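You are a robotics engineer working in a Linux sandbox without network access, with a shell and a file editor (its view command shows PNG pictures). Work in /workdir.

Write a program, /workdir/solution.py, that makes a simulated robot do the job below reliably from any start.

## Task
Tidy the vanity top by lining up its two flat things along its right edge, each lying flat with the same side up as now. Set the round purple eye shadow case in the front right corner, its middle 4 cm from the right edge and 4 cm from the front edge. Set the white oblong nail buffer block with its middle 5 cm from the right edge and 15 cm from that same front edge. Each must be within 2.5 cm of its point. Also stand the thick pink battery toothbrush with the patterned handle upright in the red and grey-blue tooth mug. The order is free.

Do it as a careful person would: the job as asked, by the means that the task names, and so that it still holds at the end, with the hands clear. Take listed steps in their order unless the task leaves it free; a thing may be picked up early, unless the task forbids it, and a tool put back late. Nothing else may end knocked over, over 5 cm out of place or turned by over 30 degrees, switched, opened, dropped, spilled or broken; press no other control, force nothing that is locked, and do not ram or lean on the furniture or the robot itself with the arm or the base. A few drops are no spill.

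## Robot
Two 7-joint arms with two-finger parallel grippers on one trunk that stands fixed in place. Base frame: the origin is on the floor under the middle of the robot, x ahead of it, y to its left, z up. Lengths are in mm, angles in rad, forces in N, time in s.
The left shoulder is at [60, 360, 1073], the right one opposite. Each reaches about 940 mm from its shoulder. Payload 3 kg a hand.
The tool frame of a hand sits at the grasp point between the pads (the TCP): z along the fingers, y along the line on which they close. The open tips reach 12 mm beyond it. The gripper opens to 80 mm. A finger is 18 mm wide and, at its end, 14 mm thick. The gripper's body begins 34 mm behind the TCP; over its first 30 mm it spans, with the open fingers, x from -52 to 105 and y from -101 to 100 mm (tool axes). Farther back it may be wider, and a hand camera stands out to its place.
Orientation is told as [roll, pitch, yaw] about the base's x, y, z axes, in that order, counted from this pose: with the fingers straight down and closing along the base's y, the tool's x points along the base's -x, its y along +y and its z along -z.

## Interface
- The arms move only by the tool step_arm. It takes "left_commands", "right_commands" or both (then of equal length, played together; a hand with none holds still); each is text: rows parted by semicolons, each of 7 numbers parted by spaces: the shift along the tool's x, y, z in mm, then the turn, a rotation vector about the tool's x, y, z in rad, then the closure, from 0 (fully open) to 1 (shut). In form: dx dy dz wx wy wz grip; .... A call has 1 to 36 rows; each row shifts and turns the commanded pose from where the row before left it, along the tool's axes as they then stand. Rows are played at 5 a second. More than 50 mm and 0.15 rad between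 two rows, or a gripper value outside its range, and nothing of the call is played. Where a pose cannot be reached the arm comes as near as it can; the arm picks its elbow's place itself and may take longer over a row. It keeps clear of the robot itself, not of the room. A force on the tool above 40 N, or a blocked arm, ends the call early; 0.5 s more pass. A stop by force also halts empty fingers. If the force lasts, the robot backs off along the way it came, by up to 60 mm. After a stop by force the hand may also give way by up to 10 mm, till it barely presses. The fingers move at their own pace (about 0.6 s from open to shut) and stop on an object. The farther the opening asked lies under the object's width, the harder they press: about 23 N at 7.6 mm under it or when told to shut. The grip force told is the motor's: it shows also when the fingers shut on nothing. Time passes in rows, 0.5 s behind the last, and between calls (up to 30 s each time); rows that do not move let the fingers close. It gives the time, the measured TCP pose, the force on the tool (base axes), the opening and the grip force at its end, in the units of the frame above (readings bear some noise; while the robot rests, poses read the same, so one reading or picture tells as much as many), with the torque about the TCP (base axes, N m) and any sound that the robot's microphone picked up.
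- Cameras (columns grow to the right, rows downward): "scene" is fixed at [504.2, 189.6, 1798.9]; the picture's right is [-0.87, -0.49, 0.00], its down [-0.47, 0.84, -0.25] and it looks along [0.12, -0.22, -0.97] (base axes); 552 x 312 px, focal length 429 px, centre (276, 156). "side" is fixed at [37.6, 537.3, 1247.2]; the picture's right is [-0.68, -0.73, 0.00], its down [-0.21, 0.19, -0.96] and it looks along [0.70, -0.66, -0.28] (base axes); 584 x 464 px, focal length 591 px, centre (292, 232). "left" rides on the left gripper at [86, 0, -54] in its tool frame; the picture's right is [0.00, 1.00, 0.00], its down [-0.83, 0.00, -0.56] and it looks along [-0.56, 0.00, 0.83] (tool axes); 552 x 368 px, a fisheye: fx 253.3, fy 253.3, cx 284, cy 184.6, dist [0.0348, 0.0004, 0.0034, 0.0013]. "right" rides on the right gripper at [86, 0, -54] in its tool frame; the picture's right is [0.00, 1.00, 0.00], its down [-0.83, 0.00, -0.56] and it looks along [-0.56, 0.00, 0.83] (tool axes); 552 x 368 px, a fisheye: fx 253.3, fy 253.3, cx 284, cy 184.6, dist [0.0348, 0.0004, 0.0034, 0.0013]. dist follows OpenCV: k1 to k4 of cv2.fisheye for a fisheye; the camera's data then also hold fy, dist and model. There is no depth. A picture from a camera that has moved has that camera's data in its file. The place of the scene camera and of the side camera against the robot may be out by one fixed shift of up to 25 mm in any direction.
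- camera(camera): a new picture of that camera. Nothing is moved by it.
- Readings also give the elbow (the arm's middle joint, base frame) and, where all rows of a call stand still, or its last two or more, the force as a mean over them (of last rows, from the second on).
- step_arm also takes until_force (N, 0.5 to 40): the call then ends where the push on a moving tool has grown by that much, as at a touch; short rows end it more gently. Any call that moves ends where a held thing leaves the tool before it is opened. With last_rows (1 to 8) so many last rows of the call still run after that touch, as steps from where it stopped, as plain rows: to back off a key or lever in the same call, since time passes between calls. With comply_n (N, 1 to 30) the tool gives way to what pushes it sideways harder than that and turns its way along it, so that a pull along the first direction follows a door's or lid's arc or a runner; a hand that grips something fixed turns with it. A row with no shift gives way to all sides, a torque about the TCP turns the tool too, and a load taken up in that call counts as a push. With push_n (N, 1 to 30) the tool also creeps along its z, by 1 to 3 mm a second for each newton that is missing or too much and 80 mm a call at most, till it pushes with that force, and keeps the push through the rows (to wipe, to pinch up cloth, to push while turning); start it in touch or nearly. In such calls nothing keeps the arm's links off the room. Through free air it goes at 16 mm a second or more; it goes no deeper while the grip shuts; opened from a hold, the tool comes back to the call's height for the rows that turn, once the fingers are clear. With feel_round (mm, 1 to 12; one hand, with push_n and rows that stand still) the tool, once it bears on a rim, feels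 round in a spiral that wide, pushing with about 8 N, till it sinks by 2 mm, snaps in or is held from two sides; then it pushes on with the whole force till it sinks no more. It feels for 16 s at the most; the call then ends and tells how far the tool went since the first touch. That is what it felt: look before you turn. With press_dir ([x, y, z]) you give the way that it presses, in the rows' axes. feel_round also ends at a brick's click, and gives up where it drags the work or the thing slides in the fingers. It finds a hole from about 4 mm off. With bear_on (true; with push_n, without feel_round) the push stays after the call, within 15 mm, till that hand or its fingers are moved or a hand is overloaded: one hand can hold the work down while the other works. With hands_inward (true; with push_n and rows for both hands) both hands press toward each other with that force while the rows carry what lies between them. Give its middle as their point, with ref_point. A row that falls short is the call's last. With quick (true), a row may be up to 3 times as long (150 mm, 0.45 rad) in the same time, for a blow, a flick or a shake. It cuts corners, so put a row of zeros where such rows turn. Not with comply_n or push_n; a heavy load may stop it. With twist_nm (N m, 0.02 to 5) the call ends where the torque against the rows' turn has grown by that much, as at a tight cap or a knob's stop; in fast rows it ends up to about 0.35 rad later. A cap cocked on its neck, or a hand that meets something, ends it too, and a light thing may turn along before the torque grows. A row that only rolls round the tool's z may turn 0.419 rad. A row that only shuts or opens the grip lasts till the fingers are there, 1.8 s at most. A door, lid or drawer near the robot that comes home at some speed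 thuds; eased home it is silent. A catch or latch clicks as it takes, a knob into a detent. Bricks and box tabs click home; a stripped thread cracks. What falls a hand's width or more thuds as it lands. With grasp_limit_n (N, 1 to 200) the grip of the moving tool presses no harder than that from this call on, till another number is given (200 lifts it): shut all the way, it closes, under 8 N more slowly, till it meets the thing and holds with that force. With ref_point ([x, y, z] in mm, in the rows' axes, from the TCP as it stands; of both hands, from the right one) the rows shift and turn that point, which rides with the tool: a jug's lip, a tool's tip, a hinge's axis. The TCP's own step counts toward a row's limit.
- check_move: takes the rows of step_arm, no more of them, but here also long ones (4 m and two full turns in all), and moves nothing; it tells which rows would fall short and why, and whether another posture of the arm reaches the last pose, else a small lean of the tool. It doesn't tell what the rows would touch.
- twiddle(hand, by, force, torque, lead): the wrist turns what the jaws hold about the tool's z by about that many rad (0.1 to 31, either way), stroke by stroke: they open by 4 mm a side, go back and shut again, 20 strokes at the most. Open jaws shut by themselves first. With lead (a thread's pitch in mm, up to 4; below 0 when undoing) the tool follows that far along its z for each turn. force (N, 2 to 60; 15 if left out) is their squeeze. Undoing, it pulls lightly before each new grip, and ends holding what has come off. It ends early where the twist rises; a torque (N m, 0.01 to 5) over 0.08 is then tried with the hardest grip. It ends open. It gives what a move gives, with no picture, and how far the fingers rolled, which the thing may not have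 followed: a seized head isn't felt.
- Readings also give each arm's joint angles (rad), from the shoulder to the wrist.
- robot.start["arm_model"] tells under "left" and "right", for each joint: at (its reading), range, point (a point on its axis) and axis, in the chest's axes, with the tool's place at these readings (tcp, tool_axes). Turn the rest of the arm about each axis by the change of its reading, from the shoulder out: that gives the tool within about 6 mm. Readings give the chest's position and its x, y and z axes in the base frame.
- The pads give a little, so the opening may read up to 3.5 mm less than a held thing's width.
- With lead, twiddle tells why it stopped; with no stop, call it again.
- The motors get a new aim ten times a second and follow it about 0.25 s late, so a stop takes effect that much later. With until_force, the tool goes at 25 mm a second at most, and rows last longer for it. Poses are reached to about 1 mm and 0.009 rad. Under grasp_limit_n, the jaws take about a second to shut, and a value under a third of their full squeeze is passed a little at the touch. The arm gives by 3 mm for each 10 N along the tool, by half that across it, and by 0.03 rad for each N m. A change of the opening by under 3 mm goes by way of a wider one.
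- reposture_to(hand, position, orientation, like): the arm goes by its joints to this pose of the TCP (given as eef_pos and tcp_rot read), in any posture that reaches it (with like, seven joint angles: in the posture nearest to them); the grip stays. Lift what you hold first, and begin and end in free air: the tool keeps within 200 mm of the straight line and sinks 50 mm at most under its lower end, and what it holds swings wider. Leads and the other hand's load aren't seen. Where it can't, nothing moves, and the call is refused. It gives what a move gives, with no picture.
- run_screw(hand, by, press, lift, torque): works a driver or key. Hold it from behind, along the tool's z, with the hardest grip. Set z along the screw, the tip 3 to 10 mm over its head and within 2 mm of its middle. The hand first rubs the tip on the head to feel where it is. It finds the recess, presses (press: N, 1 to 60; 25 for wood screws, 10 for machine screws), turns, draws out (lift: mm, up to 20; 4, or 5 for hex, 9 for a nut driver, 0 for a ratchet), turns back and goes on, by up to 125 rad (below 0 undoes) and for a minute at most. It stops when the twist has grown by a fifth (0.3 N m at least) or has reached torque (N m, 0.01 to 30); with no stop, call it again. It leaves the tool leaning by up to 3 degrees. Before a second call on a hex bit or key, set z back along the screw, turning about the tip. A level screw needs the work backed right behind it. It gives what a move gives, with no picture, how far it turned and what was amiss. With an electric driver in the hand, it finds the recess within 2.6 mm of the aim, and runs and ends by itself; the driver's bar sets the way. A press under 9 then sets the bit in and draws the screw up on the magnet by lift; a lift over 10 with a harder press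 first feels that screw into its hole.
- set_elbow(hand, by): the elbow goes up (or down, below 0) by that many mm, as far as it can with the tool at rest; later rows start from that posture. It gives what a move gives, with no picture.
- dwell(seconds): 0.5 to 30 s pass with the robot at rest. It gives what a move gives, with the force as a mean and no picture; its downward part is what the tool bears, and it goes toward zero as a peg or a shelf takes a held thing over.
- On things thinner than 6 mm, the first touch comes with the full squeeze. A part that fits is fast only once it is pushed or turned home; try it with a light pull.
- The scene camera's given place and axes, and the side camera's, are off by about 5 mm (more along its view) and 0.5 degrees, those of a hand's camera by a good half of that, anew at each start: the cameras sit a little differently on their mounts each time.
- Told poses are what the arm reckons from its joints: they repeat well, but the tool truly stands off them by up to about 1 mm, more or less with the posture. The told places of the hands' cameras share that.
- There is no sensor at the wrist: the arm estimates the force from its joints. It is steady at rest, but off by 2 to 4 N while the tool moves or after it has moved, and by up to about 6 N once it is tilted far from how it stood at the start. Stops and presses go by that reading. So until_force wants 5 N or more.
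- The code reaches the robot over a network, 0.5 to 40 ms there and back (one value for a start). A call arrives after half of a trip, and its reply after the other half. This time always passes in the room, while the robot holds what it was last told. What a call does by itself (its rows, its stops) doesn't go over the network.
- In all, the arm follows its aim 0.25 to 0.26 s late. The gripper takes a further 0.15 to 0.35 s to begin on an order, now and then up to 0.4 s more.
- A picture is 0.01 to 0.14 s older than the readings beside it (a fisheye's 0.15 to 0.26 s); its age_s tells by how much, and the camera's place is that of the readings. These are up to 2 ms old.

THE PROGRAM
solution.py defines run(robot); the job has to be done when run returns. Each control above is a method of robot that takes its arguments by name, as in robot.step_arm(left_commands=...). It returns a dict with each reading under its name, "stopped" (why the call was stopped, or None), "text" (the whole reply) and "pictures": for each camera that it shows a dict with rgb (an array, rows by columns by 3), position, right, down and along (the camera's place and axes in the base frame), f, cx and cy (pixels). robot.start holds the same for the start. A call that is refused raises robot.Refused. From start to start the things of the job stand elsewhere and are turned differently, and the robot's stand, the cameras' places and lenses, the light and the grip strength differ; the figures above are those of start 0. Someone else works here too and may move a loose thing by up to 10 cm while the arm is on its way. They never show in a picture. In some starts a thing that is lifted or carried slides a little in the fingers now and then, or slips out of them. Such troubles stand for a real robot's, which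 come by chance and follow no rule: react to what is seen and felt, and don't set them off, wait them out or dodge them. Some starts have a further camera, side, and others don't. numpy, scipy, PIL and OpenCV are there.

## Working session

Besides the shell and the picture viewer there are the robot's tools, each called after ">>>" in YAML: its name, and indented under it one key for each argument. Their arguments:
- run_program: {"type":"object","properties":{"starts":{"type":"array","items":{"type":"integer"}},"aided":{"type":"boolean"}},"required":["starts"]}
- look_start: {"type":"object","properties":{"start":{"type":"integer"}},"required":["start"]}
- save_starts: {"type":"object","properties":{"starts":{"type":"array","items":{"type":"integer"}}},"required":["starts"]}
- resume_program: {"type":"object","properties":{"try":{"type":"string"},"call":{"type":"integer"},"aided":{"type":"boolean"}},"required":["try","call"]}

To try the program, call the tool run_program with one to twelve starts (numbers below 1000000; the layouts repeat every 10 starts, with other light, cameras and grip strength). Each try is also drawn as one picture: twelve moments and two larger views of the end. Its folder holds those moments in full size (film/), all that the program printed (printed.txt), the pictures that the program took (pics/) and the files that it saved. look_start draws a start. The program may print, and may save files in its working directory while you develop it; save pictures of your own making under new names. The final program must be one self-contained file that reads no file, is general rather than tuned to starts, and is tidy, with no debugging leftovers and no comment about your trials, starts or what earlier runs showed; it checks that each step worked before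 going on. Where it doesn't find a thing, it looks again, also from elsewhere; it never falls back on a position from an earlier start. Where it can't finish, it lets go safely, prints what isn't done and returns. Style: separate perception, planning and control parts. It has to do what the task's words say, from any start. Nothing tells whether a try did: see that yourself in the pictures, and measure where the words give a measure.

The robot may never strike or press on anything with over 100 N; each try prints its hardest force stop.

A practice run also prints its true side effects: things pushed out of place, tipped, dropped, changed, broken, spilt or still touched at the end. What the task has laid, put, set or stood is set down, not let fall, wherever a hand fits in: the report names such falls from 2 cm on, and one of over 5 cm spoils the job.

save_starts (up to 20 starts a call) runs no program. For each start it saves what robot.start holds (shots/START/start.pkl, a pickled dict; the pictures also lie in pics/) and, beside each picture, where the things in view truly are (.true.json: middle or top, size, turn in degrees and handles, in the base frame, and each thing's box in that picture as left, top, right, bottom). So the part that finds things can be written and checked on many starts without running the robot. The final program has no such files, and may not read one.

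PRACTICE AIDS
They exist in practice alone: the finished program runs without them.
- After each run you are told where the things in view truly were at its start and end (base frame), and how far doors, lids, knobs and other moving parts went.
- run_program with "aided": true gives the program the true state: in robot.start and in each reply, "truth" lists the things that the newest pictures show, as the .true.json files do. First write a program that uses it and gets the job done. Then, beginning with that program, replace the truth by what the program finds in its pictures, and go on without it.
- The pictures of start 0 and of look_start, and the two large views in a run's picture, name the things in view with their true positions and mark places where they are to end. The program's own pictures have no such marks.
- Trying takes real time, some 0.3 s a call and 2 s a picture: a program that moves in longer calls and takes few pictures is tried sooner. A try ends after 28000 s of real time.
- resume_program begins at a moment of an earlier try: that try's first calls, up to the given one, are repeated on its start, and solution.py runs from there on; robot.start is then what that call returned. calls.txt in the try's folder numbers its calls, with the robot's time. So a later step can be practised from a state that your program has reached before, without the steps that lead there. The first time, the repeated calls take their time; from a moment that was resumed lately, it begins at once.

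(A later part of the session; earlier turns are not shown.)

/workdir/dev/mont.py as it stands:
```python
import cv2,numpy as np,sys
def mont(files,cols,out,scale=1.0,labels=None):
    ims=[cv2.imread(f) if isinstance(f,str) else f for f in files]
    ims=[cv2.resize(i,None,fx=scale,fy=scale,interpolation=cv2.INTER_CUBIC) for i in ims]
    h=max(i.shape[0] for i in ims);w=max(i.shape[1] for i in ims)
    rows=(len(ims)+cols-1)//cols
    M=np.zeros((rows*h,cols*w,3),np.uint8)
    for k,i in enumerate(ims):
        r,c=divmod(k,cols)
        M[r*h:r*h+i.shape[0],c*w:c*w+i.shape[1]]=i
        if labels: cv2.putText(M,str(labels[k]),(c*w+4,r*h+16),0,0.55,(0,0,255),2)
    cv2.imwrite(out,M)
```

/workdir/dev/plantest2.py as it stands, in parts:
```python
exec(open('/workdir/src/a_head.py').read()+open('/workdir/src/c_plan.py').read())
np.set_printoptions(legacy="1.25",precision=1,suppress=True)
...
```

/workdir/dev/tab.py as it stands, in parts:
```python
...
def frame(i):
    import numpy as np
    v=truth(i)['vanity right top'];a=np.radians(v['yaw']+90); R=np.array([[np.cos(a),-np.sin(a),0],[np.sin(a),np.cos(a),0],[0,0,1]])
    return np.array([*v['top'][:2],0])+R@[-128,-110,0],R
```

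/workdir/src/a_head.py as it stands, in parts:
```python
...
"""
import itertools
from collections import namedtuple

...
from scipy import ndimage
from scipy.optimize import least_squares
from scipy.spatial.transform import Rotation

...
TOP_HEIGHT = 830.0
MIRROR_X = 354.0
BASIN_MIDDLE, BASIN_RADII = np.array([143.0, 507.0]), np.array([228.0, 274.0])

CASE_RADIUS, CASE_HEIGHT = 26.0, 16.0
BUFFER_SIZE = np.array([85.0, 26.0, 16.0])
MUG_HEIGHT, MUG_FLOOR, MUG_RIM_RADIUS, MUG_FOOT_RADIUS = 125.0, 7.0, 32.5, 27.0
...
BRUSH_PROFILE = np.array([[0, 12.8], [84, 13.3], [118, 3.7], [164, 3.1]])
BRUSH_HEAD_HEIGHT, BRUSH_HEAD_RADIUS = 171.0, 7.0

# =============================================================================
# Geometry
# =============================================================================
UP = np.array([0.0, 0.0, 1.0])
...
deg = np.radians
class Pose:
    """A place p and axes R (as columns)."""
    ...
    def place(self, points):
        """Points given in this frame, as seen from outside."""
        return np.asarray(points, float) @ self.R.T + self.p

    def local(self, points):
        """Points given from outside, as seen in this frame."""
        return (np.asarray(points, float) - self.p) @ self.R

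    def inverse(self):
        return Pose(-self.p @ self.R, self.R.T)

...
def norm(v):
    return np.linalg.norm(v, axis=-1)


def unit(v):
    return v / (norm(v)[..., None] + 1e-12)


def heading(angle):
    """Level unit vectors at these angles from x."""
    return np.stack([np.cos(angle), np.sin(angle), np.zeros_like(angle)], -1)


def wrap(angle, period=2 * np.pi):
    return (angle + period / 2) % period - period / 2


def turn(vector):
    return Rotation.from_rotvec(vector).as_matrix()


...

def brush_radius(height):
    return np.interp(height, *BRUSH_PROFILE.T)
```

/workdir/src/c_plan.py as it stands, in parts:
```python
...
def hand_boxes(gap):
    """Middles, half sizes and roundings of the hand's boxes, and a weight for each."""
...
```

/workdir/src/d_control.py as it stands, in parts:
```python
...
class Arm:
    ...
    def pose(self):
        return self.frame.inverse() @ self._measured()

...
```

View /workdir/dev/z.png

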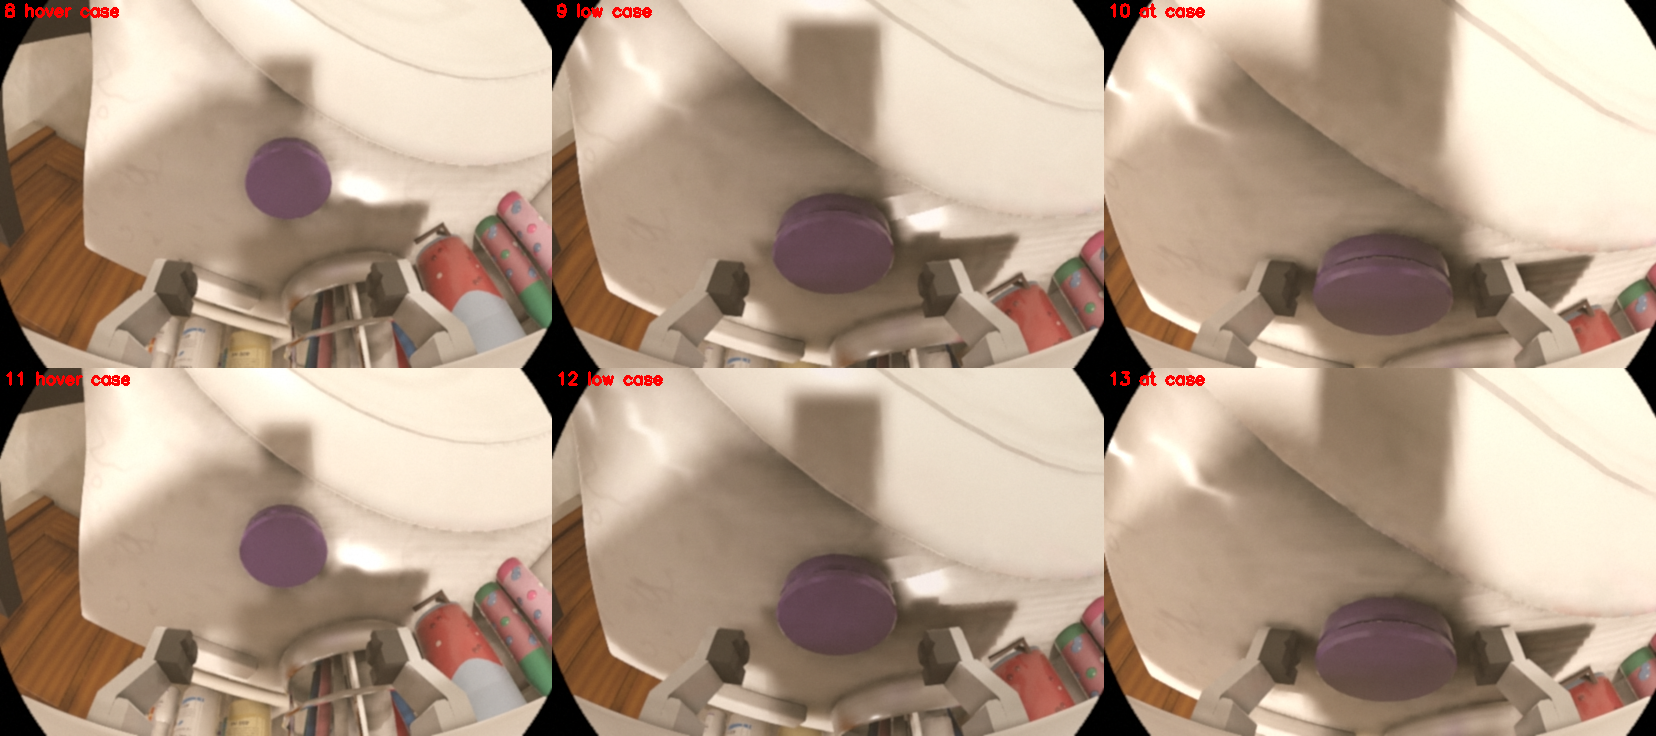

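View /workdir/runs/008_start2/film.png

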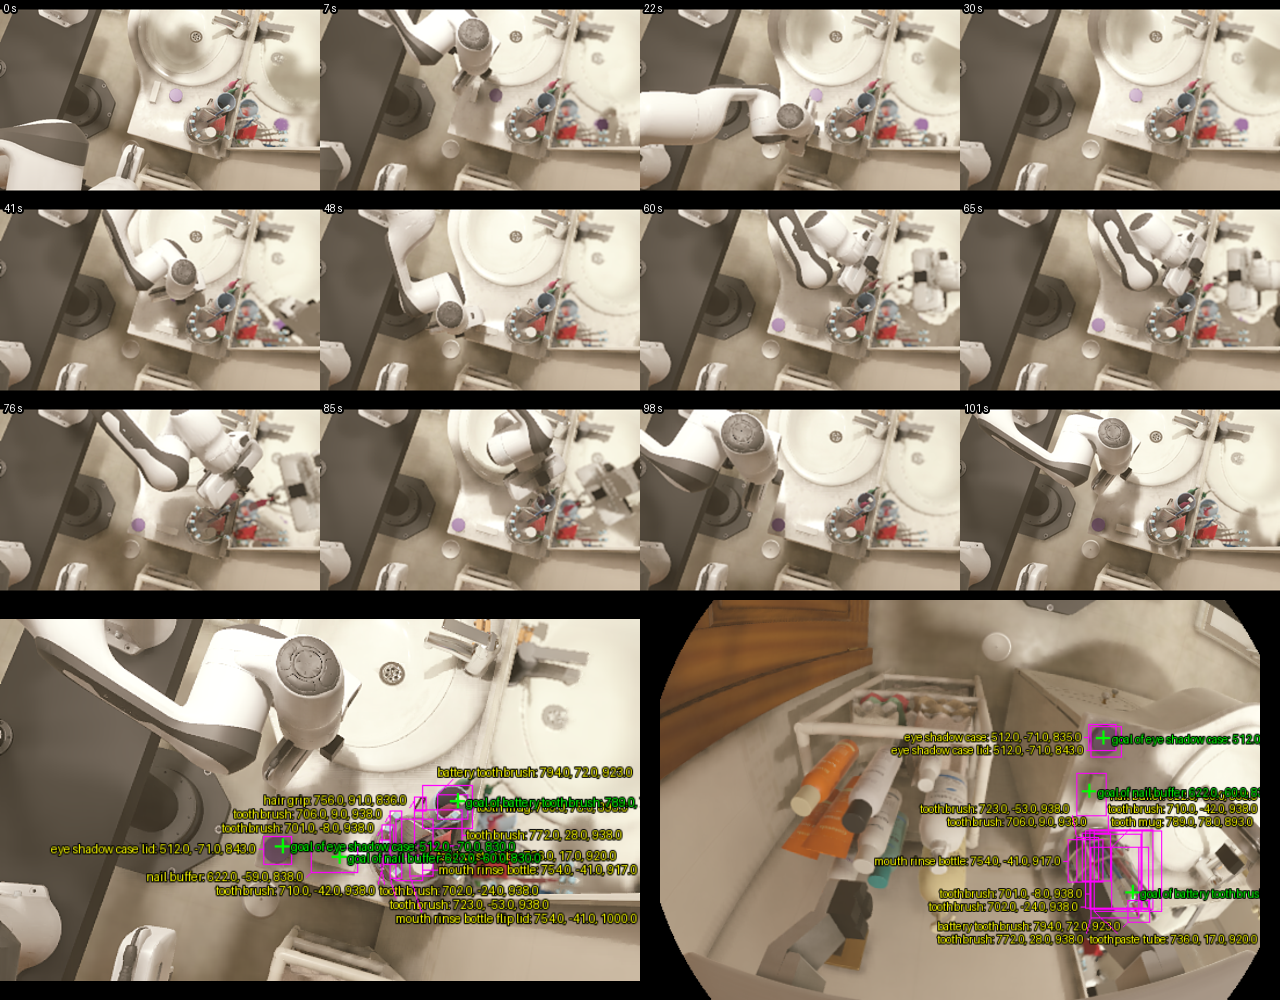

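```bash
cd /workdir; cat > src/b_view.py <<'E'
# =============================================================================
# Perception
# =============================================================================

class View:
    """A picture with its camera's pose in some frame."""

    def __init__(self, picture, frame, hidden=None):
        axes = np.array([picture["right"], picture["down"], picture["along"]], float).T
        self.pose = frame.inverse() @ Pose(picture["position"], axes)
        self.focal = np.array([picture["f"], picture.get("fy", picture["f"])])
        self.centre = np.array([picture["cx"], picture["cy"]])
        self.fisheye = picture["dist"] if picture.get("model") == "fisheye" else None
        self.rgb = np.asarray(picture["rgb"], np.float32)
        self.log = np.log(cv2.GaussianBlur(self.rgb, (0, 0), 0.7) + 6.0)
        self.light = self.log.mean(-1)

    def pixels(self, points):
        q = self.pose.local(points)
        r = np.hypot(q[..., 0], q[..., 1]) + 1e-9
        angle = np.arctan2(r, q[..., 2])
        if self.fisheye is None:
            bent = np.tan(np.minimum(angle, 1.5))
        else:
            bent = angle * np.polyval([*self.fisheye[::-1], 1.0], angle ** 2)
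        return q[..., :2] * (bent / r)[..., None] * self.focal + self.centre

    def sample(self, image, points):
        uv = self.pixels(points).astype(np.float32)
        return cv2.remap(image, uv[..., 0], uv[..., 1], cv2.INTER_LINEAR)
E
cat > dev/lib.py <<'E'
import sys,pickle,glob,os
sys.path.insert(0,'/workdir/dev')
from mont import mont
def build(*parts):
    src=''.join(open('/workdir/src/'+p).read()+'\n' for p in parts)
    open('/tmp/built.py','w').write(src)
    g={};exec(compile(src,'/tmp/built.py','exec'),g);return g
def load(run): return pickle.load(open(f'/workdir/runs/{run}/log.pkl','rb'))
RUNS=['007_start0','008_start1','008_start2','008_start3','008_start4','007_start5','008_start6','007_start7','008_start8','008_start9']
E
cat > /tmp/t.py <<'E'
import sys; sys.path.insert(0,'/workdir/dev')
from lib import *
globals().update(build('a_head.py','b_view.py'))
ims=[];lab=[]
xs,ys=np.meshgrid(np.arange(250,-60,-1.),np.arange(320,-30,-1.),indexing='ij')
for run in RUNS:
    L=load(run)
    for l in [l for l in L[:3] if l['tag']=='survey'][-3:]:
        v=View(l['pic'],Pose(*l['frame']))
        if run[:3]=='007': continue
        im=v.sample(v.rgb,np.stack([xs,ys,np.full_like(xs,16)],-1))
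        ims.append(im[...,::-1].astype(np.uint8));lab.append(run[4:])
mont(ims,6,'/workdir/dev/z.png',0.85,lab)
E
python /tmp/t.py
```

```text
(no output)
```

View /workdir/dev/z.png

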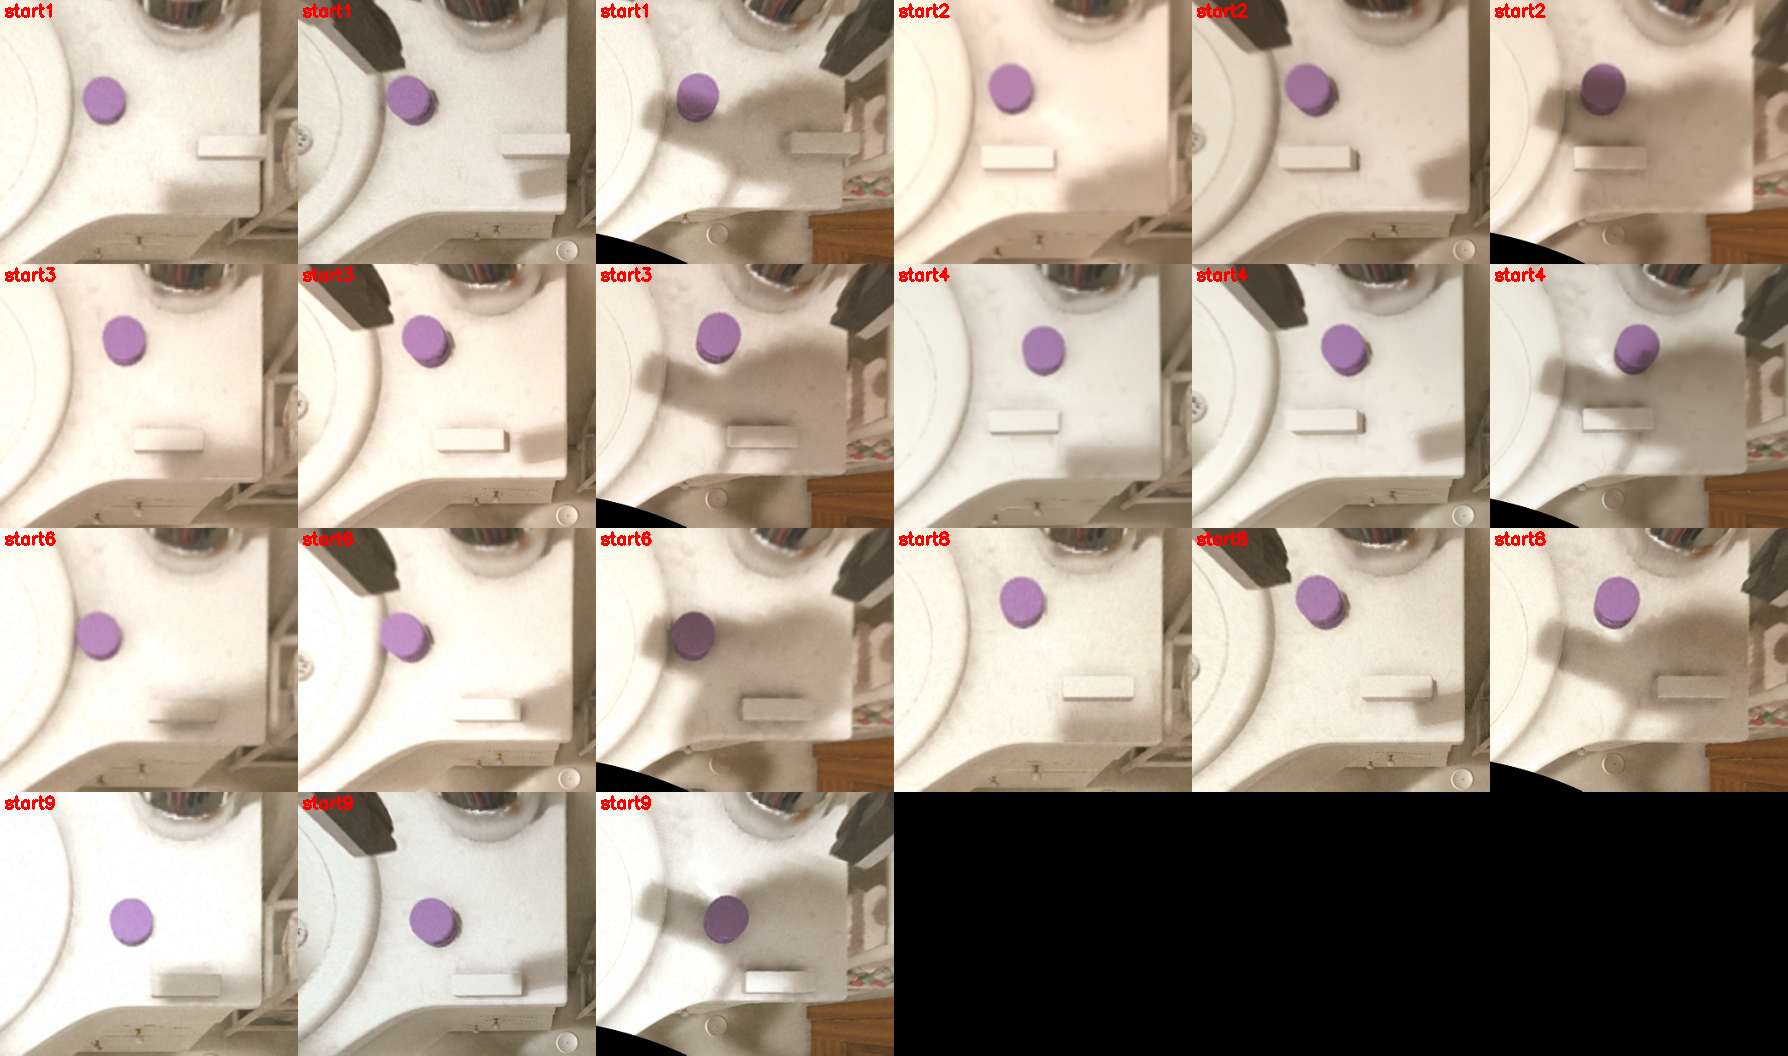

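```bash
cd /workdir; cat > /tmp/t.py <<'E'
import sys; sys.path.insert(0,'/workdir/dev')
from lib import *
globals().update(build('a_head.py','b_view.py'))
np.set_printoptions(precision=2,suppress=True,linewidth=200)
def chroma(v):
    c=np.stack([v.log[...,0]-v.log[...,1],v.log[...,2]-v.log[...,1]],-1)
    ok=(v.light>np.log(50))&(v.rgb.max(-1)<250)
    return c,np.median(c[ok],0)
def front(v,xy,r,z):
    d=unit(np.r_[v.pose.p[:2]-xy,0]);return np.r_[xy,z]+d*r
for run in RUNS:
    L=load(run)
    for l in L:
        if l['tag'] not in('back','far','near'): continue
        v=View(l['pic'],Pose(*l['frame']));c,w=chroma(v);c=c-w
        s=''
        for n,xy,r,zs in(('pink',(334,267),13,(76,80,84,88)),('neck',(334,267),3,(125,135,145)),('label',(334,267),13,np.arange(15,65,3)),('green',(336,237),13,(76,80,84)),('glabel',(336,237),13,np.arange(15,65,3)),('red',(317,188),28,(25,35,45)),('blue',(317,188),31,(95,105,115))):
            P=np.array([front(v,np.array(xy,float),r,z) for z in zs])[None]
            uv=v.pixels(P)
            if uv.min()<0: s+=f' {n} -      ';continue
            q=np.median(v.sample(c.astype(np.float32),P)[0],0);s+=f' {n} {np.degrees(np.arctan2(q[1],q[0])):4.0f}/{norm(q):.2f}'
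        print(run[4:],l['tag'][:4].ljust(4),w,s)
E
python /tmp/t.py
```

```text
start0 back [ 0.1  -0.12]  pink   29/0.64 neck   26/0.38 label   45/0.18 green -153/0.40 glabel   13/0.24 red   -1/0.41 blue  132/0.16
start0 back [ 0.09 -0.11]  pink   31/0.65 neck   28/0.45 label   50/0.18 green -159/0.50 glabel   18/0.26 red    1/0.44 blue  132/0.18
start0 far  [ 0.1  -0.11]  pink   30/0.63 neck   30/0.65 label -       green -159/0.45 glabel -       red -       blue  131/0.17
start0 near [ 0.09 -0.11]  pink   21/0.55 neck   22/0.62 label -       green -146/0.32 glabel -       red -       blue  135/0.11
start1 back [ 0.13 -0.14]  pink   26/0.55 neck   44/0.06 label   32/0.20 green -137/0.20 glabel    9/0.22 red   -3/0.44 blue  131/0.16
start1 back [ 0.11 -0.12]  pink   30/0.64 neck   30/0.60 label   46/0.18 green -157/0.48 glabel   17/0.28 red   -1/0.46 blue  130/0.17
start1 far  [ 0.12 -0.13]  pink   33/0.42 neck   28/0.59 label -       green   15/0.22 glabel   15/0.21 red -       blue  133/0.17
start1 near [ 0.12 -0.13]  pink   21/0.55 neck   20/0.60 label -       green -140/0.30 glabel -       red -       blue  137/0.11
start2 back [ 0.15 -0.16]  pink   32/0.49 neck   29/0.42 label   46/0.20 green  -57/0.05 glabel   20/0.21 red   -1/0.38 blue  131/0.17
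start2 back [ 0.13 -0.14]  pink   30/0.63 neck   30/0.60 label   49/0.17 green -156/0.41 glabel   18/0.28 red   -1/0.44 blue  131/0.17
start2 far  [ 0.14 -0.16]  pink   31/0.61 neck   28/0.46 label -       green -157/0.40 glabel   12/0.30 red -       blue  131/0.16
start2 near [ 0.14 -0.15]  pink   21/0.54 neck   23/0.63 label -       green -144/0.29 glabel -       red -       blue  140/0.09
start3 back [ 0.09 -0.12]  pink   29/0.65 neck   28/0.49 label   46/0.18 green -153/0.41 glabel   19/0.21 red   -4/0.40 blue  131/0.16
start3 back [ 0.08 -0.11]  pink   30/0.65 neck   25/0.39 label   45/0.17 green -157/0.45 glabel   15/0.28 red   -3/0.45 blue  130/0.17
start3 far  [ 0.09 -0.13]  pink   30/0.62 neck   31/0.62 label -       green -158/0.45 glabel   10/0.30 red -       blue  133/0.16
start3 near [ 0.09 -0.12]  pink   20/0.54 neck   22/0.61 label -       green -142/0.28 glabel -       red -       blue  139/0.11
start4 back [ 0.08 -0.09]  pink   30/0.64 neck   28/0.39 label   49/0.17 green -158/0.45 glabel   19/0.22 red   -2/0.39 blue  134/0.16
start4 back [ 0.07 -0.09]  pink   29/0.65 neck   25/0.22 label   45/0.17 green -155/0.47 glabel   14/0.29 red    1/0.46 blue  134/0.16
start4 far  [ 0.09 -0.1 ]  pink   30/0.63 neck   29/0.66 label -       green -157/0.45 glabel   11/0.28 red   -1/0.55 blue  132/0.16
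start4 near [ 0.08 -0.1 ]  pink   21/0.57 neck   22/0.65 label -       green -145/0.31 glabel -       red -       blue  135/0.11
start5 back [ 0.1  -0.14]  pink   34/0.27 neck   19/0.26 label   36/0.19 green   10/0.31 glabel    9/0.25 red   -6/0.41 blue  131/0.15
start5 back [ 0.09 -0.13]  pink   31/0.56 neck   30/0.60 label   47/0.18 green -148/0.18 glabel   18/0.27 red   -1/0.47 blue  132/0.17
start5 far  [ 0.1  -0.14]  pink   30/0.62 neck   31/0.68 label -       green -157/0.36 glabel   11/0.28 red -       blue  131/0.17
start5 near [ 0.1  -0.14]  pink   21/0.56 neck   21/0.62 label -       green -148/0.35 glabel -       red -       blue  134/0.13
start6 back [ 0.11 -0.14]  pink   29/0.59 neck   26/0.35 label   43/0.19 green -148/0.23 glabel   15/0.22 red   -2/0.40 blue  130/0.16
start6 back [ 0.1  -0.12]  pink   31/0.63 neck   31/0.61 label   50/0.18 green -159/0.47 glabel   19/0.26 red    0/0.45 blue  131/0.18
start6 far  [ 0.11 -0.13]  pink   31/0.64 neck   30/0.64 label -       green -159/0.43 glabel   11/0.28 red -       blue  133/0.12
start6 near [ 0.11 -0.13]  pink   22/0.56 neck   19/0.54 label -       green -146/0.30 glabel -       red -       blue  132/0.10
start7 back [ 0.13 -0.14]  pink   30/0.62 neck   28/0.55 label   47/0.18 green -151/0.35 glabel   19/0.21 red   -1/0.38 blue  132/0.16
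start7 back [ 0.12 -0.13]  pink   30/0.61 neck   29/0.50 label   50/0.17 green -153/0.35 glabel   17/0.27 red   -1/0.44 blue  133/0.17
start7 far  [ 0.13 -0.15]  pink   34/0.42 neck   31/0.65 label -       green   21/0.19 glabel   13/0.27 red -       blue  133/0.15
start7 near [ 0.14 -0.15]  pink   24/0.47 neck   22/0.64 label -       green -134/0.18 glabel -       red -       blue  137/0.11
start8 back [ 0.1  -0.14]  pink   30/0.64 neck   29/0.49 label   47/0.18 green -154/0.40 glabel   20/0.19 red   -3/0.39 blue  131/0.16
start8 back [ 0.09 -0.13]  pink   30/0.62 neck   30/0.61 label   49/0.18 green -154/0.37 glabel   18/0.27 red   -1/0.47 blue  132/0.17
start8 far  [ 0.1  -0.14]  pink   30/0.62 neck   30/0.65 label -       green -157/0.43 glabel   11/0.29 red -       blue  131/0.16
start8 near [ 0.1  -0.13]  pink   22/0.54 neck   22/0.63 label -       green -144/0.30 glabel -       red -       blue  133/0.12
start9 back [ 0.12 -0.16]  pink   32/0.61 neck   34/0.21 label   53/0.19 green -156/0.32 glabel   27/0.19 red    0/0.40 blue  131/0.18
start9 back [ 0.1  -0.14]  pink   30/0.65 neck   27/0.54 label   46/0.18 green -157/0.48 glabel   17/0.28 red   -1/0.45 blue  130/0.16
start9 far  [ 0.12 -0.15]  pink   30/0.62 neck   29/0.42 label -       green -157/0.44 glabel   11/0.31 red -       blue  132/0.16
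start9 near [ 0.11 -0.14]  pink   22/0.55 neck   21/0.62 label -       green -144/0.31 glabel -       red -       blue  133/0.12
```

```bash
cd /workdir; cat > /tmp/t.py <<'E'
import sys; sys.path.insert(0,'/workdir/dev')
from lib import *
globals().update(build('a_head.py','b_view.py','c_plan.py'))
L=load('008_start3')
ims=[]
for i in (1,5,15,16):
    l=L[i];hand=Pose(*l['pose']);v=View(l['pic'],hand);im=cv2.resize(l['pic']['rgb'][...,::-1].copy(),None,fx=3,fy=3,interpolation=cv2.INTER_CUBIC)
    m,h,_,_=hand_boxes(l['gap'])
    print(l['tag'],l['gap'],v.pose.p)
    for a,b in list(zip(m,h))[6:]:
        P=a+b*np.array(list(itertools.product((-1,1),repeat=3)))
        cv2.polylines(im,[cv2.convexHull(((v.pixels(P)+.5)*3-.5).astype(np.int32))],True,(0,255,0),1)
    P=np.c_[np.full(41,21.),np.linspace(-101,101,41),np.full(41,-34.)]
    cv2.polylines(im,[(v.pixels(P)*3).astype(np.int32)],False,(0,0,255),1)
    ims.append(im[700:])
mont(ims,1,'/workdir/dev/z.png',1)
E
python /tmp/t.py
```

```text
survey 80.1 [ 86.96594914   0.34963281 -53.82510053]
at buffer 45.9 [ 85.83125629   0.61793536 -53.96252033]
far 16.0 [ 86.11498396  -0.31581537 -55.18731555]
near 16.0 [ 85.93361467  -0.4722919  -55.26464339]
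```

View /workdir/dev/z.png

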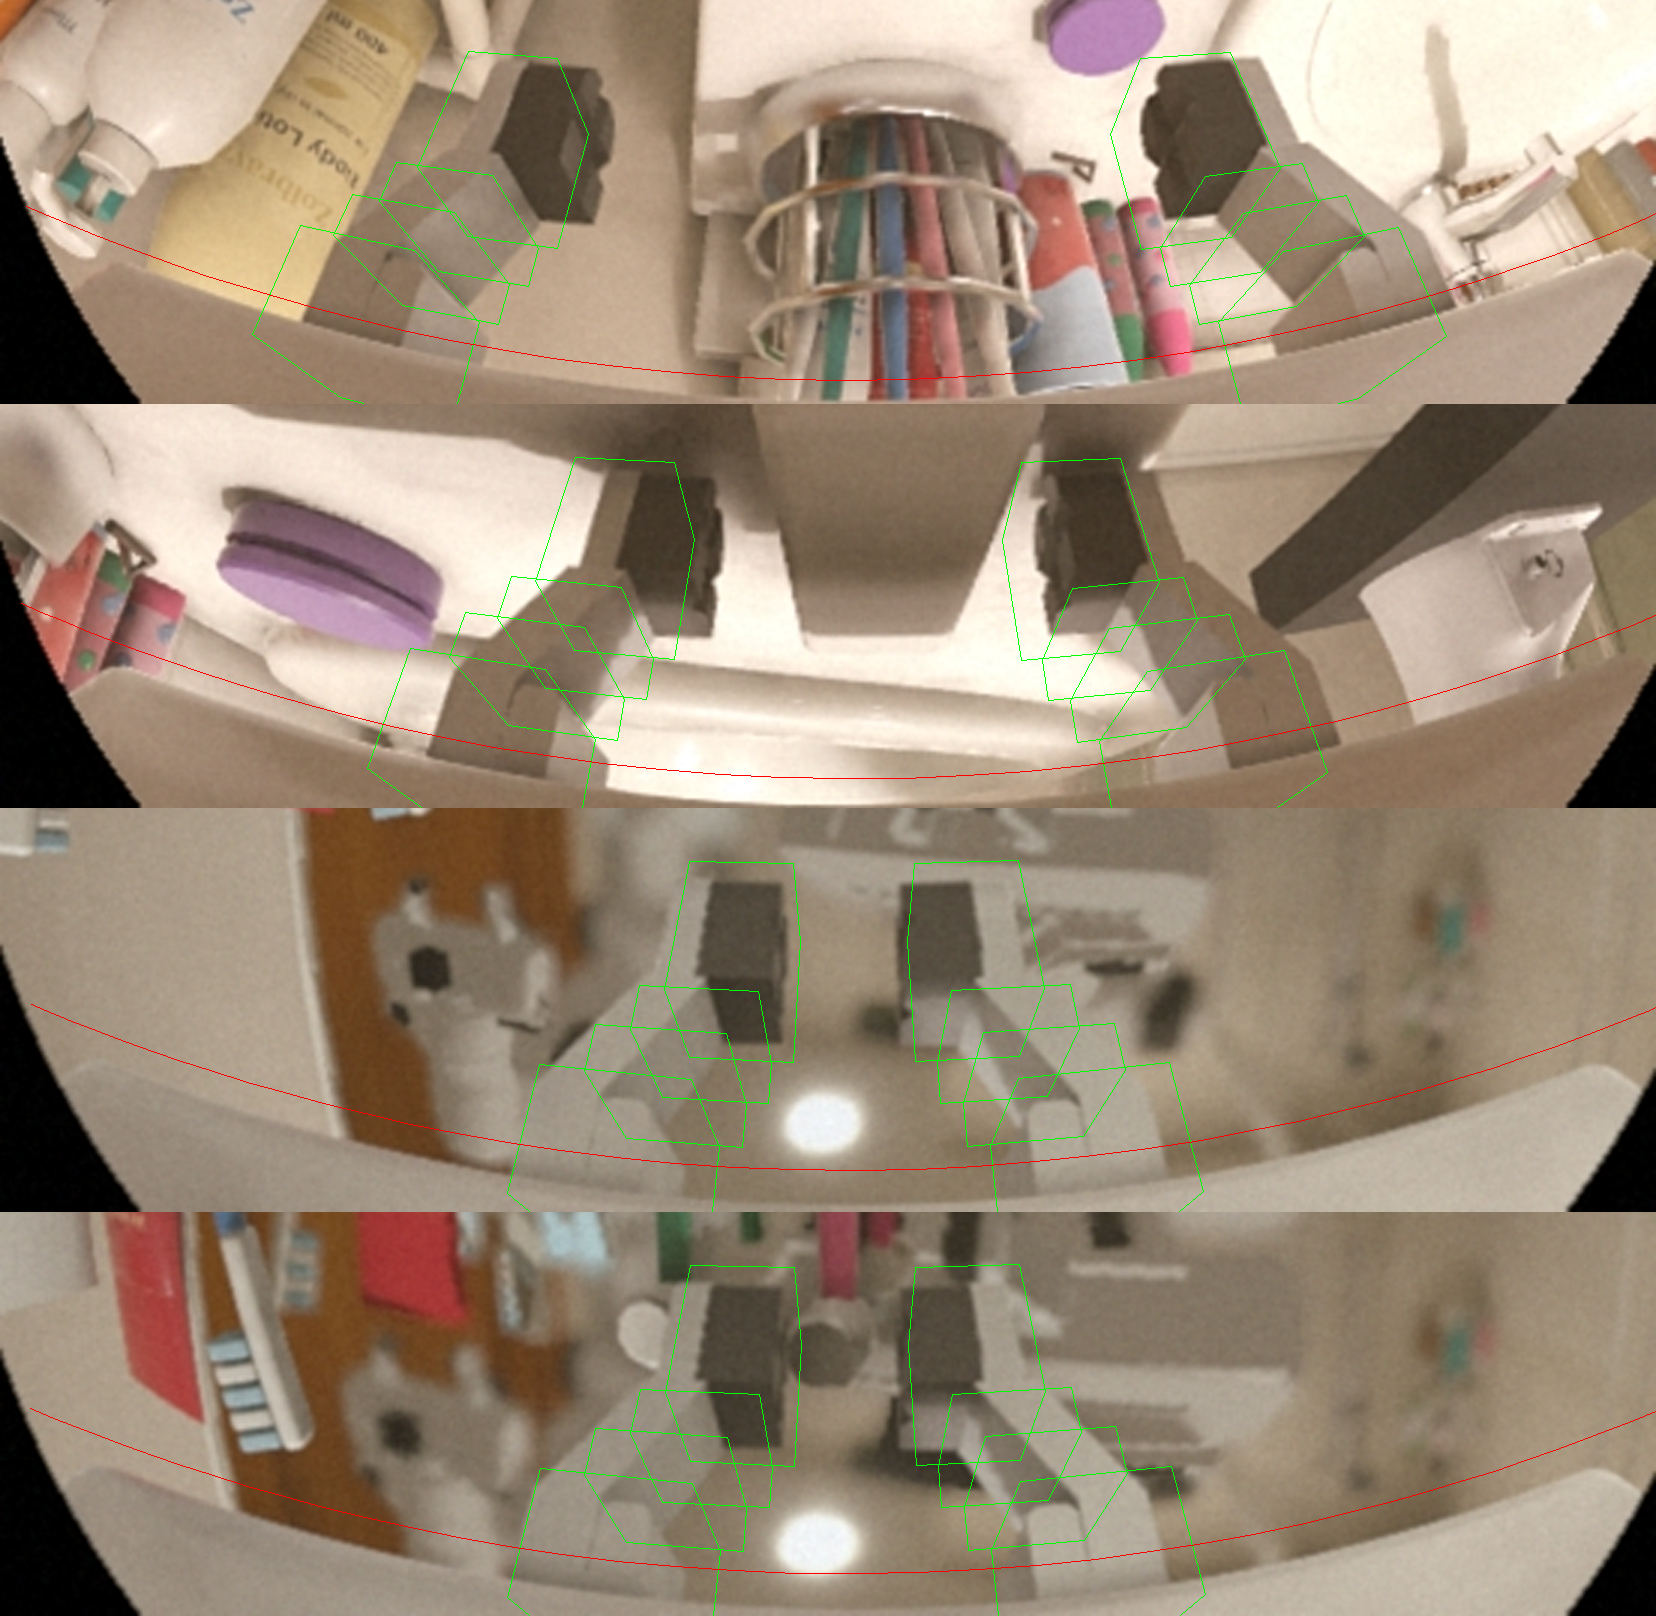

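```bash
cd /workdir; cat > src/b_perception.py <<'E'
# =============================================================================
# Perception
# =============================================================================

# Hue (degrees in the plane of log red/green and log blue/green), its spread, strength.
COLOURS = {"purple": (57, 17, 0.40), "pink": (27, 13, 0.48), "pale pink": (44, 28, 0.15),
           "red": (-2, 14, 0.36), "grey-blue": (132, 30, 0.11), "green": (-152, 30, 0.28)}


class View:
    """A picture, the pose of its camera, and the maps in which outlines are looked for."""

    def __init__(self, picture):
        axes = np.array([picture["right"], picture["down"], picture["along"]], float).T
        self.pose = Pose(picture["position"], axes)
        self.focal = np.array([picture["f"], picture.get("fy", picture["f"])])
        self.centre = np.array([picture["cx"], picture["cy"]])
        self.fisheye = picture["dist"] if picture.get("model") == "fisheye" else None
        rgb = np.asarray(picture["rgb"], np.float32)
        self.log = np.log(cv2.GaussianBlur(rgb, (0, 0), 0.7) + 6.0)
        self.hidden = np.zeros(rgb.shape[:2], bool)
        if self.fisheye is not None:
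            black = ndimage.binary_opening(rgb.max(-1) < 6, iterations=2)
            self.hidden = ndimage.binary_dilation(black, iterations=5)
        self._maps = {}

    def seen_from(self, frame):
        """The same view with its camera placed in another frame."""
        view = copy.copy(self)
        view.pose = frame.inverse() @ self.pose
        return view

    def hide(self, hulls):
        """Leaves out what lies behind these convex sets of points."""
        mask = np.zeros(self.hidden.shape, np.uint8)
        for points in hulls:
            cv2.fillConvexPoly(mask, cv2.convexHull(self.pixels(points).astype(np.int32)), 1)
        self.hidden = self.hidden | ndimage.binary_dilation(mask, iterations=3)
        self._maps = {}

    def pixels(self, points):
        q = self.pose.local(points)
        off_axis = np.hypot(q[..., 0], q[..., 1]) + 1e-9
        angle = np.minimum(np.arctan2(off_axis, q[..., 2]), 1.5)
        if self.fisheye is None:
            bent = np.tan(angle)
        else:
            bent = angle * np.polyval([*self.fisheye[::-1], 1.0], angle ** 2)
        return q[..., :2] * (bent / off_axis)[..., None] * self.focal + self.centre

    def _map(self, kind):
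        light = self.log.mean(-1)
        if kind in ("light", "dark"):
            return light if kind == "light" else -light
        chroma = self.log[..., ::2] - self.log[..., 1:2]
        chroma = chroma - np.median(chroma[(light > np.log(50)) & ~self.hidden], axis=0)
        hue, spread, strength = COLOURS[kind]
        off_hue = wrap(np.arctan2(chroma[..., 1], chroma[..., 0]) - deg(hue)) / deg(spread)
        return np.exp(-0.5 * off_hue ** 4) * np.minimum(norm(chroma) / strength, 1.0)

    def sample(self, kind, points):
        """Brightness, or a colour's share, at a table of points; NaN where they are hidden."""
        if kind not in self._maps:
            self._maps[kind] = np.where(self.hidden, np.nan, self._map(kind)).astype(np.float32)
        pixels = self.pixels(points).astype(np.float32)
        return cv2.remap(self._maps[kind], pixels, None, cv2.INTER_LINEAR, borderValue=np.nan)


# ---- outlines: where a thing's edges lie, and what is greater on their inner side

Edge = namedtuple("Edge", "kind points outward full")   # full: a contrast that counts in full


def line_edge(kind, start, end, outward, full, count=12):
    return Edge(kind, np.linspace(start, end, count), np.tile(outward, (count, 1)), full)


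def flank_edges(kind, eye, heights, radii):
    """The two flanks of a round thing as seen from eye, in the thing's own frame."""
    slopes = np.gradient(radii, heights)
    reach = (radii + slopes * (eye[2] - heights)) / norm(eye[:2])
    shown = np.abs(reach) < 0.95
    edges = []
    for side in (-1, 1) if shown.any() else ():
        radial = heading(np.arctan2(eye[1], eye[0]) + side * np.arccos(reach[shown]))
        points = radial * radii[shown, None] + np.outer(heights[shown], UP)
        edges.append(Edge(kind, points, unit(radial - np.outer(slopes[shown], UP)), 0.6))
    return edges


def end_edge(kind, eye, height, radius, facing, near_side=None):
    """The part of a round thing's end (facing 1: up, -1: down) that bounds it."""
    angles = deg(np.arange(0, 360, 10.0))
    radial = heading(angles)
    points = radial * radius + UP * height
    near = np.sum((eye - points) * radial, -1) > 0
    if near_side is None:
        near_side = (eye[2] - height) * facing < 0
    outward = unit(np.cross(heading(angles + np.pi / 2), eye - points))
    outward *= np.sign(np.sum(outward * (UP * facing if near_side else radial), -1))[:, None]
    keep = near == near_side
    return [Edge(kind, points[keep], outward[keep], 0.6)] if keep.any() else []


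def case_outline(eye):
    return (end_edge("purple", eye, CASE_HEIGHT - 1.5, CASE_RADIUS, 1)
            + end_edge("purple", eye, 1.5, CASE_RADIUS, -1))


def buffer_outline(eye):
    """The top face, which is brighter than the sides and the shade around them."""
    x, y, z = BUFFER_SIZE / (2, 2, 1)
    return [edge for side in (-1, 1) for edge in (
        line_edge("light", (4 - x, side * y, z), (x - 4, side * y, z), (0, side, 0), 0.05, 24),
        line_edge("light", (side * x, 3 - y, z), (side * x, y - 3, z), (side, 0, 0), 0.05))]


def mug_outline(eye):
    def flanks(kind, low, high):
        heights = np.linspace(low, high, 12)
        return flank_edges(kind, eye, heights, mug_radius(heights))

    return (flanks("red", 8, 48) + flanks("grey-blue", 82, 122)
            + end_edge("red", eye, 1.0, MUG_FOOT_RADIUS, -1)
            + end_edge("grey-blue", eye, MUG_HEIGHT, MUG_RIM_RADIUS, 1))


def brush_outline(eye, colour="pink"):
    """The plain upper part, down to where the handle's pattern begins."""
    heights = np.r_[np.linspace(PATTERN_HEIGHT + 3, 118, 16), np.linspace(122, 160, 8)]
    return (flank_edges(colour, eye, heights, brush_radius(heights))
            + end_edge(colour, eye, PATTERN_HEIGHT, brush_radius(PATTERN_HEIGHT), -1, True))


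def pad_outline(gap):
    """Edges of the two dark finger pads, in the tool's frame."""
    edges = []
    for side in (-1, 1):
        inner, outer = side * gap / 2, side * (gap / 2 + PAD_THICKNESS)
        edges += [line_edge("dark", (9, inner + side, PAD_TIP), (9, outer - side, PAD_TIP), UP, 0.4),
                  line_edge("dark", (9, outer, -6), (9, outer, PAD_TIP - 2), (0, side, 0), 0.4),
                  line_edge("dark", (-8, inner, -7), (-8, inner, 7), (0, -side, 0), 0.4)]
    return edges


def front_edge():
    """Points along the front of the vanity top, which bulges around the basin."""
    y, x = np.array(FRONT_EDGE, float).T
    y, x = np.r_[y, 2 * BASIN_MIDDLE[1] - y[-2::-1]], np.r_[x, x[-2::-1]]
    along = np.arange(10.0, y[-1], 8.0)
    return np.c_[PchipInterpolator(y, x)(along), along, np.zeros_like(along)]


def vanity_outline(eye=None, left_limit=330.0):
    points = front_edge()
    outward = unit(np.cross(UP, np.gradient(points, axis=0)))
    keep = points[:, 1] < left_limit
    return [Edge("light", points[keep], outward[keep], 0.15),
            line_edge("light", (10, 0, 0), (250, 0, 0), (0, -1, 0), 0.15, 30)]


# ---- fitting outlines to pictures

Match = namedtuple("Match", "pose score seen")
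SLIDE, SLIDE_AND_TURN = np.eye(6)[:2], np.eye(6)[[0, 1, 5]]


def edge_support(view, edge, places, axes, width):
    """For each pose, how well the view shows each point of the edge; NaN if it is hidden."""
    points = np.einsum("nij,mj->nmi", axes, edge.points) + places[:, None]
    outward = np.einsum("nij,mj->nmi", axes, edge.outward)
    offset = outward * np.maximum(1.5 * norm(points - view.pose.p) / view.focal[0], width)[..., None]
    contrast = view.sample(edge.kind, points - offset) - view.sample(edge.kind, points + offset)
    return np.tanh(contrast / edge.full)


def fit(views, outline, pose, freedom, span, lever=60.0):
    """Moves a pose by up to about span so that the outline meets the pictures' edges.

    Each row of freedom is one way to move, in the pose's own axes: a shift, and
    a turn that is measured at the distance lever."""
    reach = (-2, -1, 0, 1, 2) if len(freedom) < 4 else (-1, 0, 1)
    grid = np.array(sorted(itertools.product(reach, repeat=len(freedom)), key=norm)) @ freedom
    step = span / 4
    while step > 0.1:
        places = pose.place(grid[:, :3] * step)
        axes = pose.R @ turn(grid[:, 3:] * step / lever)
        support = np.hstack([edge_support(view, edge, places, axes, 0.7 * step) for view in views
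                             for edge in outline(pose.local(view.pose.p))])
        best = np.argmax(np.nansum(support, axis=1))
        pose = Pose(places[best], axes[best])
        step *= 0.5 if len(freedom) < 4 else 0.75
    shown = np.isfinite(support[best])
    return Match(pose, support[best, shown].sum() / max(shown.sum(), 1), shown.mean())
E
python - <<'E'
s=open('/workdir/src/a_head.py').read()
s=s.replace("import itertools\n","import copy\nimport itertools\n").replace("from scipy.optimize import least_squares\n","from scipy.interpolate import PchipInterpolator\n")
s=s.replace("MIRROR_X = 354.0\n","MIRROR_X = 354.0\n# y and x along the front edge, up to the middle of the basin.\nFRONT_EDGE = [(0, 0), (150, 0), (190, -2), (250, -25), (300, -55), (350, -90), (400, -118), (507, -134)]\n")
s=s.replace("BRUSH_HEAD_HEIGHT, BRUSH_HEAD_RADIUS = 171.0, 7.0\n","BRUSH_HEAD_HEIGHT, BRUSH_HEAD_RADIUS = 171.0, 7.0\nPATTERN_HEIGHT = 72.0\nPAD_THICKNESS, PAD_TIP = 9.0, 9.5\n")
s=s.replace("def brush_radius(height):","def mug_radius(height):\n    return np.interp(height, (0, MUG_HEIGHT), (MUG_FOOT_RADIUS, MUG_RIM_RADIUS))\n\n\ndef brush_radius(height):")
open('/workdir/src/a_head.py','w').write(s)
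E
rm src/b_view.py
cat >> dev/lib.py <<'E'
def draw(g,l,v,edges_poses,scale=2):
    import cv2,numpy as np
    im=cv2.resize(l['pic']['rgb'][...,::-1].copy(),None,fx=scale,fy=scale,interpolation=cv2.INTER_CUBIC)
    for edges,pose in edges_poses:
        for e in edges:
            for u in v.pixels(pose.place(e.points)):
                cv2.circle(im,tuple(int(round(c)) for c in ((u+.5)*scale-.5)),1,(0,255,0),-1)
    return im
E
cat > /tmp/t.py <<'E'
import sys; sys.path.insert(0,'/workdir/dev')
from lib import *
g=build('a_head.py','b_perception.py');globals().update(g)
np.set_printoptions(precision=1,suppress=True,linewidth=200)
def tool_of(v):
    cam=Pose([86,0,-54],np.array([[0,1,0],[-.8266,0,-.5628],[-.5628,0,.8266]]).T)
    return v.pose@cam.inverse()
ims=[]
for run in RUNS:
    L=load(run);out={}
    for l in L:
        if not l['tag'].startswith(('survey','back','far','hover','after')): continue
        v=View(l['pic']);v=v.seen_from(tool_of(v))
        m=fit([v],lambda e:pad_outline(l['gap']),Pose([0,0,0]),np.eye(6)[:3],6)
        out.setdefault(l['side'],[]).append(f"{l['gap']:.0f}:{m.pose.p}{m.score:.2f}")
        if run=='008_start3' and l['tag'] in('survey','far') and len(ims)<4: ims.append(draw(g,l,v,[(pad_outline(l['gap']),m.pose)],3)[700:])
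    for k in out: print(run[4:],k,' '.join(out[k][:7]))
mont(ims,1,'/workdir/dev/z.png',1)
E
python /tmp/t.py
```

```text
start0 left 80:[ 1.7  0.6 -1.1]0.80 80:[ 1.7  0.9 -0.9]0.77 72:[ 1.9  0.9 -1.3]0.73 66:[ 1.9  0.9 -1.1]0.79 80:[ 1.7  0.8 -0.9]0.76 16:[ 2.1  0.9 -1.7]0.73 16:[ 2.1  0.8 -1.5]0.64
start0 right 46:[-3.6 -0.4 -3.2]0.85 40:[-3.4 -0.4 -3.2]0.86 46:[-3.6 -0.4 -3.2]0.85 40:[-2.6 -0.2  0.8]0.56
start1 right 80:[-2.6  4.7  4.9]0.82 80:[-2.6  4.7  4.9]0.81 80:[-2.6  4.5  4.9]0.80 46:[3.  2.2 0.2]0.61 40:[-1.1  4.3  3.4]0.65 80:[-3.   4.5  5.2]0.84 80:[-2.6  4.5  4.9]0.81
start1 left 72:[1.3 1.3 0.4]0.61 72:[1.3 1.3 0.4]0.59 66:[ 1.3  1.3 -0.6]0.60 80:[ 1.3  1.5 -0.2]0.77 16:[ 1.5  1.3 -0.8]0.72 16:[ 1.5  1.3 -0.6]0.69 28:[ 1.9  1.3 -1.1]0.43
start2 left 80:[ 2.1 -1.1 -5.6]0.82 80:[ 2.1 -1.1 -5.6]0.78 80:[-0.6 -2.8 -3.9]0.61 72:[ 1.9 -1.1 -5.6]0.60 72:[ 1.9 -1.1 -5.6]0.63 66:[ 2.2 -1.3 -3.2]0.49 80:[ 2.4 -1.1  0.2]0.50
start2 right 46:[ 0.2  0.6 -2.6]0.83 40:[ 0.6  0.8 -3.6]0.62
start3 right 80:[-1.1  3.9  0.4]0.85 80:[-0.9  3.9  0.2]0.84 80:[-1.1  3.9  0.6]0.82 46:[-0.6  3.8 -0.2]0.83 40:[-0.2  3.8 -0.9]0.63 80:[-0.9  3.9  0.2]0.86 80:[-1.1  3.9  0.4]0.84
start3 left 72:[-1.7 -1.7  0. ]0.65 66:[-1.5 -1.7  0.8]0.83 80:[-1.7 -1.7  0.8]0.76 16:[-1.3 -1.7  0. ]0.70 16:[-1.7 -1.7  0.6]0.66 28:[-0.4 -1.7 -0.8]0.42
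start4 right 80:[-2.1 -1.7  2.2]0.83 80:[-2.2 -1.9  2.4]0.80 80:[-2.2 -1.7  2.4]0.74 46:[-1.9 -1.9  2.1]0.81 40:[-1.7 -1.9  1.5]0.61 72:[-1.9 -1.7  1.5]0.58 66:[-1.9 -1.7  2.1]0.82
start4 left 80:[ 0.4 -0.2  5.6]0.80 16:[ 0.9 -0.4  4.7]0.69 16:[ 0.8 -0.4  5.2]0.73 28:[ 1.9 -0.4  3.9]0.40
start5 right 80:[ 3.4 -0.9 -1.5]0.77 80:[ 3.2 -0.9 -1.3]0.67 46:[ 3.8 -1.1 -1.9]0.81 40:[ 3.9 -0.9 -0.4]0.64
start5 left 72:[-2.1 -1.7 -3.2]0.47 66:[ 0.4 -0.4 -3. ]0.47 80:[ 0.4 -0.4 -2.1]0.61 16:[-0.4 -0.2 -4.7]0.74 16:[ 0.4 -0.2 -5.1]0.69 28:[ 1.5 -0.6  0. ]0.36
start6 left 80:[0.2 3.  0.9]0.81 80:[0.2 3.  0.9]0.80 80:[0.2 3.  0.9]0.81 72:[0.  2.8 1.9]0.55 66:[0.4 2.8 3. ]0.39 80:[0.  2.8 1.1]0.75 16:[-0.2  3.   0.9]0.71
start6 right 46:[-0.9 -0.2 -1.3]0.80 46:[-1.1  0.  -1.1]0.77 40:[-0.8  0.  -1.7]0.60
start7 left 80:[-3.4 -0.9  3.8]0.80 80:[-3.4 -0.9  3.8]0.73 46:[-2.6 -1.1  2.6]0.59 40:[-2.4 -0.9  2.4]0.57 72:[-3.2 -0.9  2.8]0.58 66:[-3.  -0.9  3. ]0.66 80:[-3.4 -0.9  3.8]0.80
start8 right 80:[ 2.6  0.6 -3. ]0.85 80:[ 2.6  0.6 -3. ]0.82 80:[ 2.6  0.6 -3. ]0.76 46:[ 3.4  0.4 -3.8]0.84 40:[3.9 0.6 1.1]0.58 80:[ 2.6  0.6 -3. ]0.85 80:[ 2.6  0.6 -3. ]0.84
start8 left 72:[ 0.6  0.4 -0.8]0.65 66:[ 0.2  0.4 -0.2]0.76 80:[ 0.4  0.4 -0.6]0.74 16:[ 0.4  0.4 -0.9]0.71 16:[ 0.4  0.2 -0.6]0.65
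start9 right 80:[-1.1  3.   0.8]0.86 80:[-1.1  3.   0.8]0.84 80:[-1.3  3.2  0.9]0.82 46:[-0.8  3.   0.4]0.82 40:[0.  3.  1.9]0.64 72:[-0.9  3.   0.6]0.86 66:[-1.1  3.   0.8]0.89
start9 left 80:[-0.4 -1.3  2.2]0.81 16:[-0.4 -1.3  1.5]0.70 16:[-0.8 -1.3  2.2]0.71 28:[ 0.8 -1.3  0.9]0.57
```

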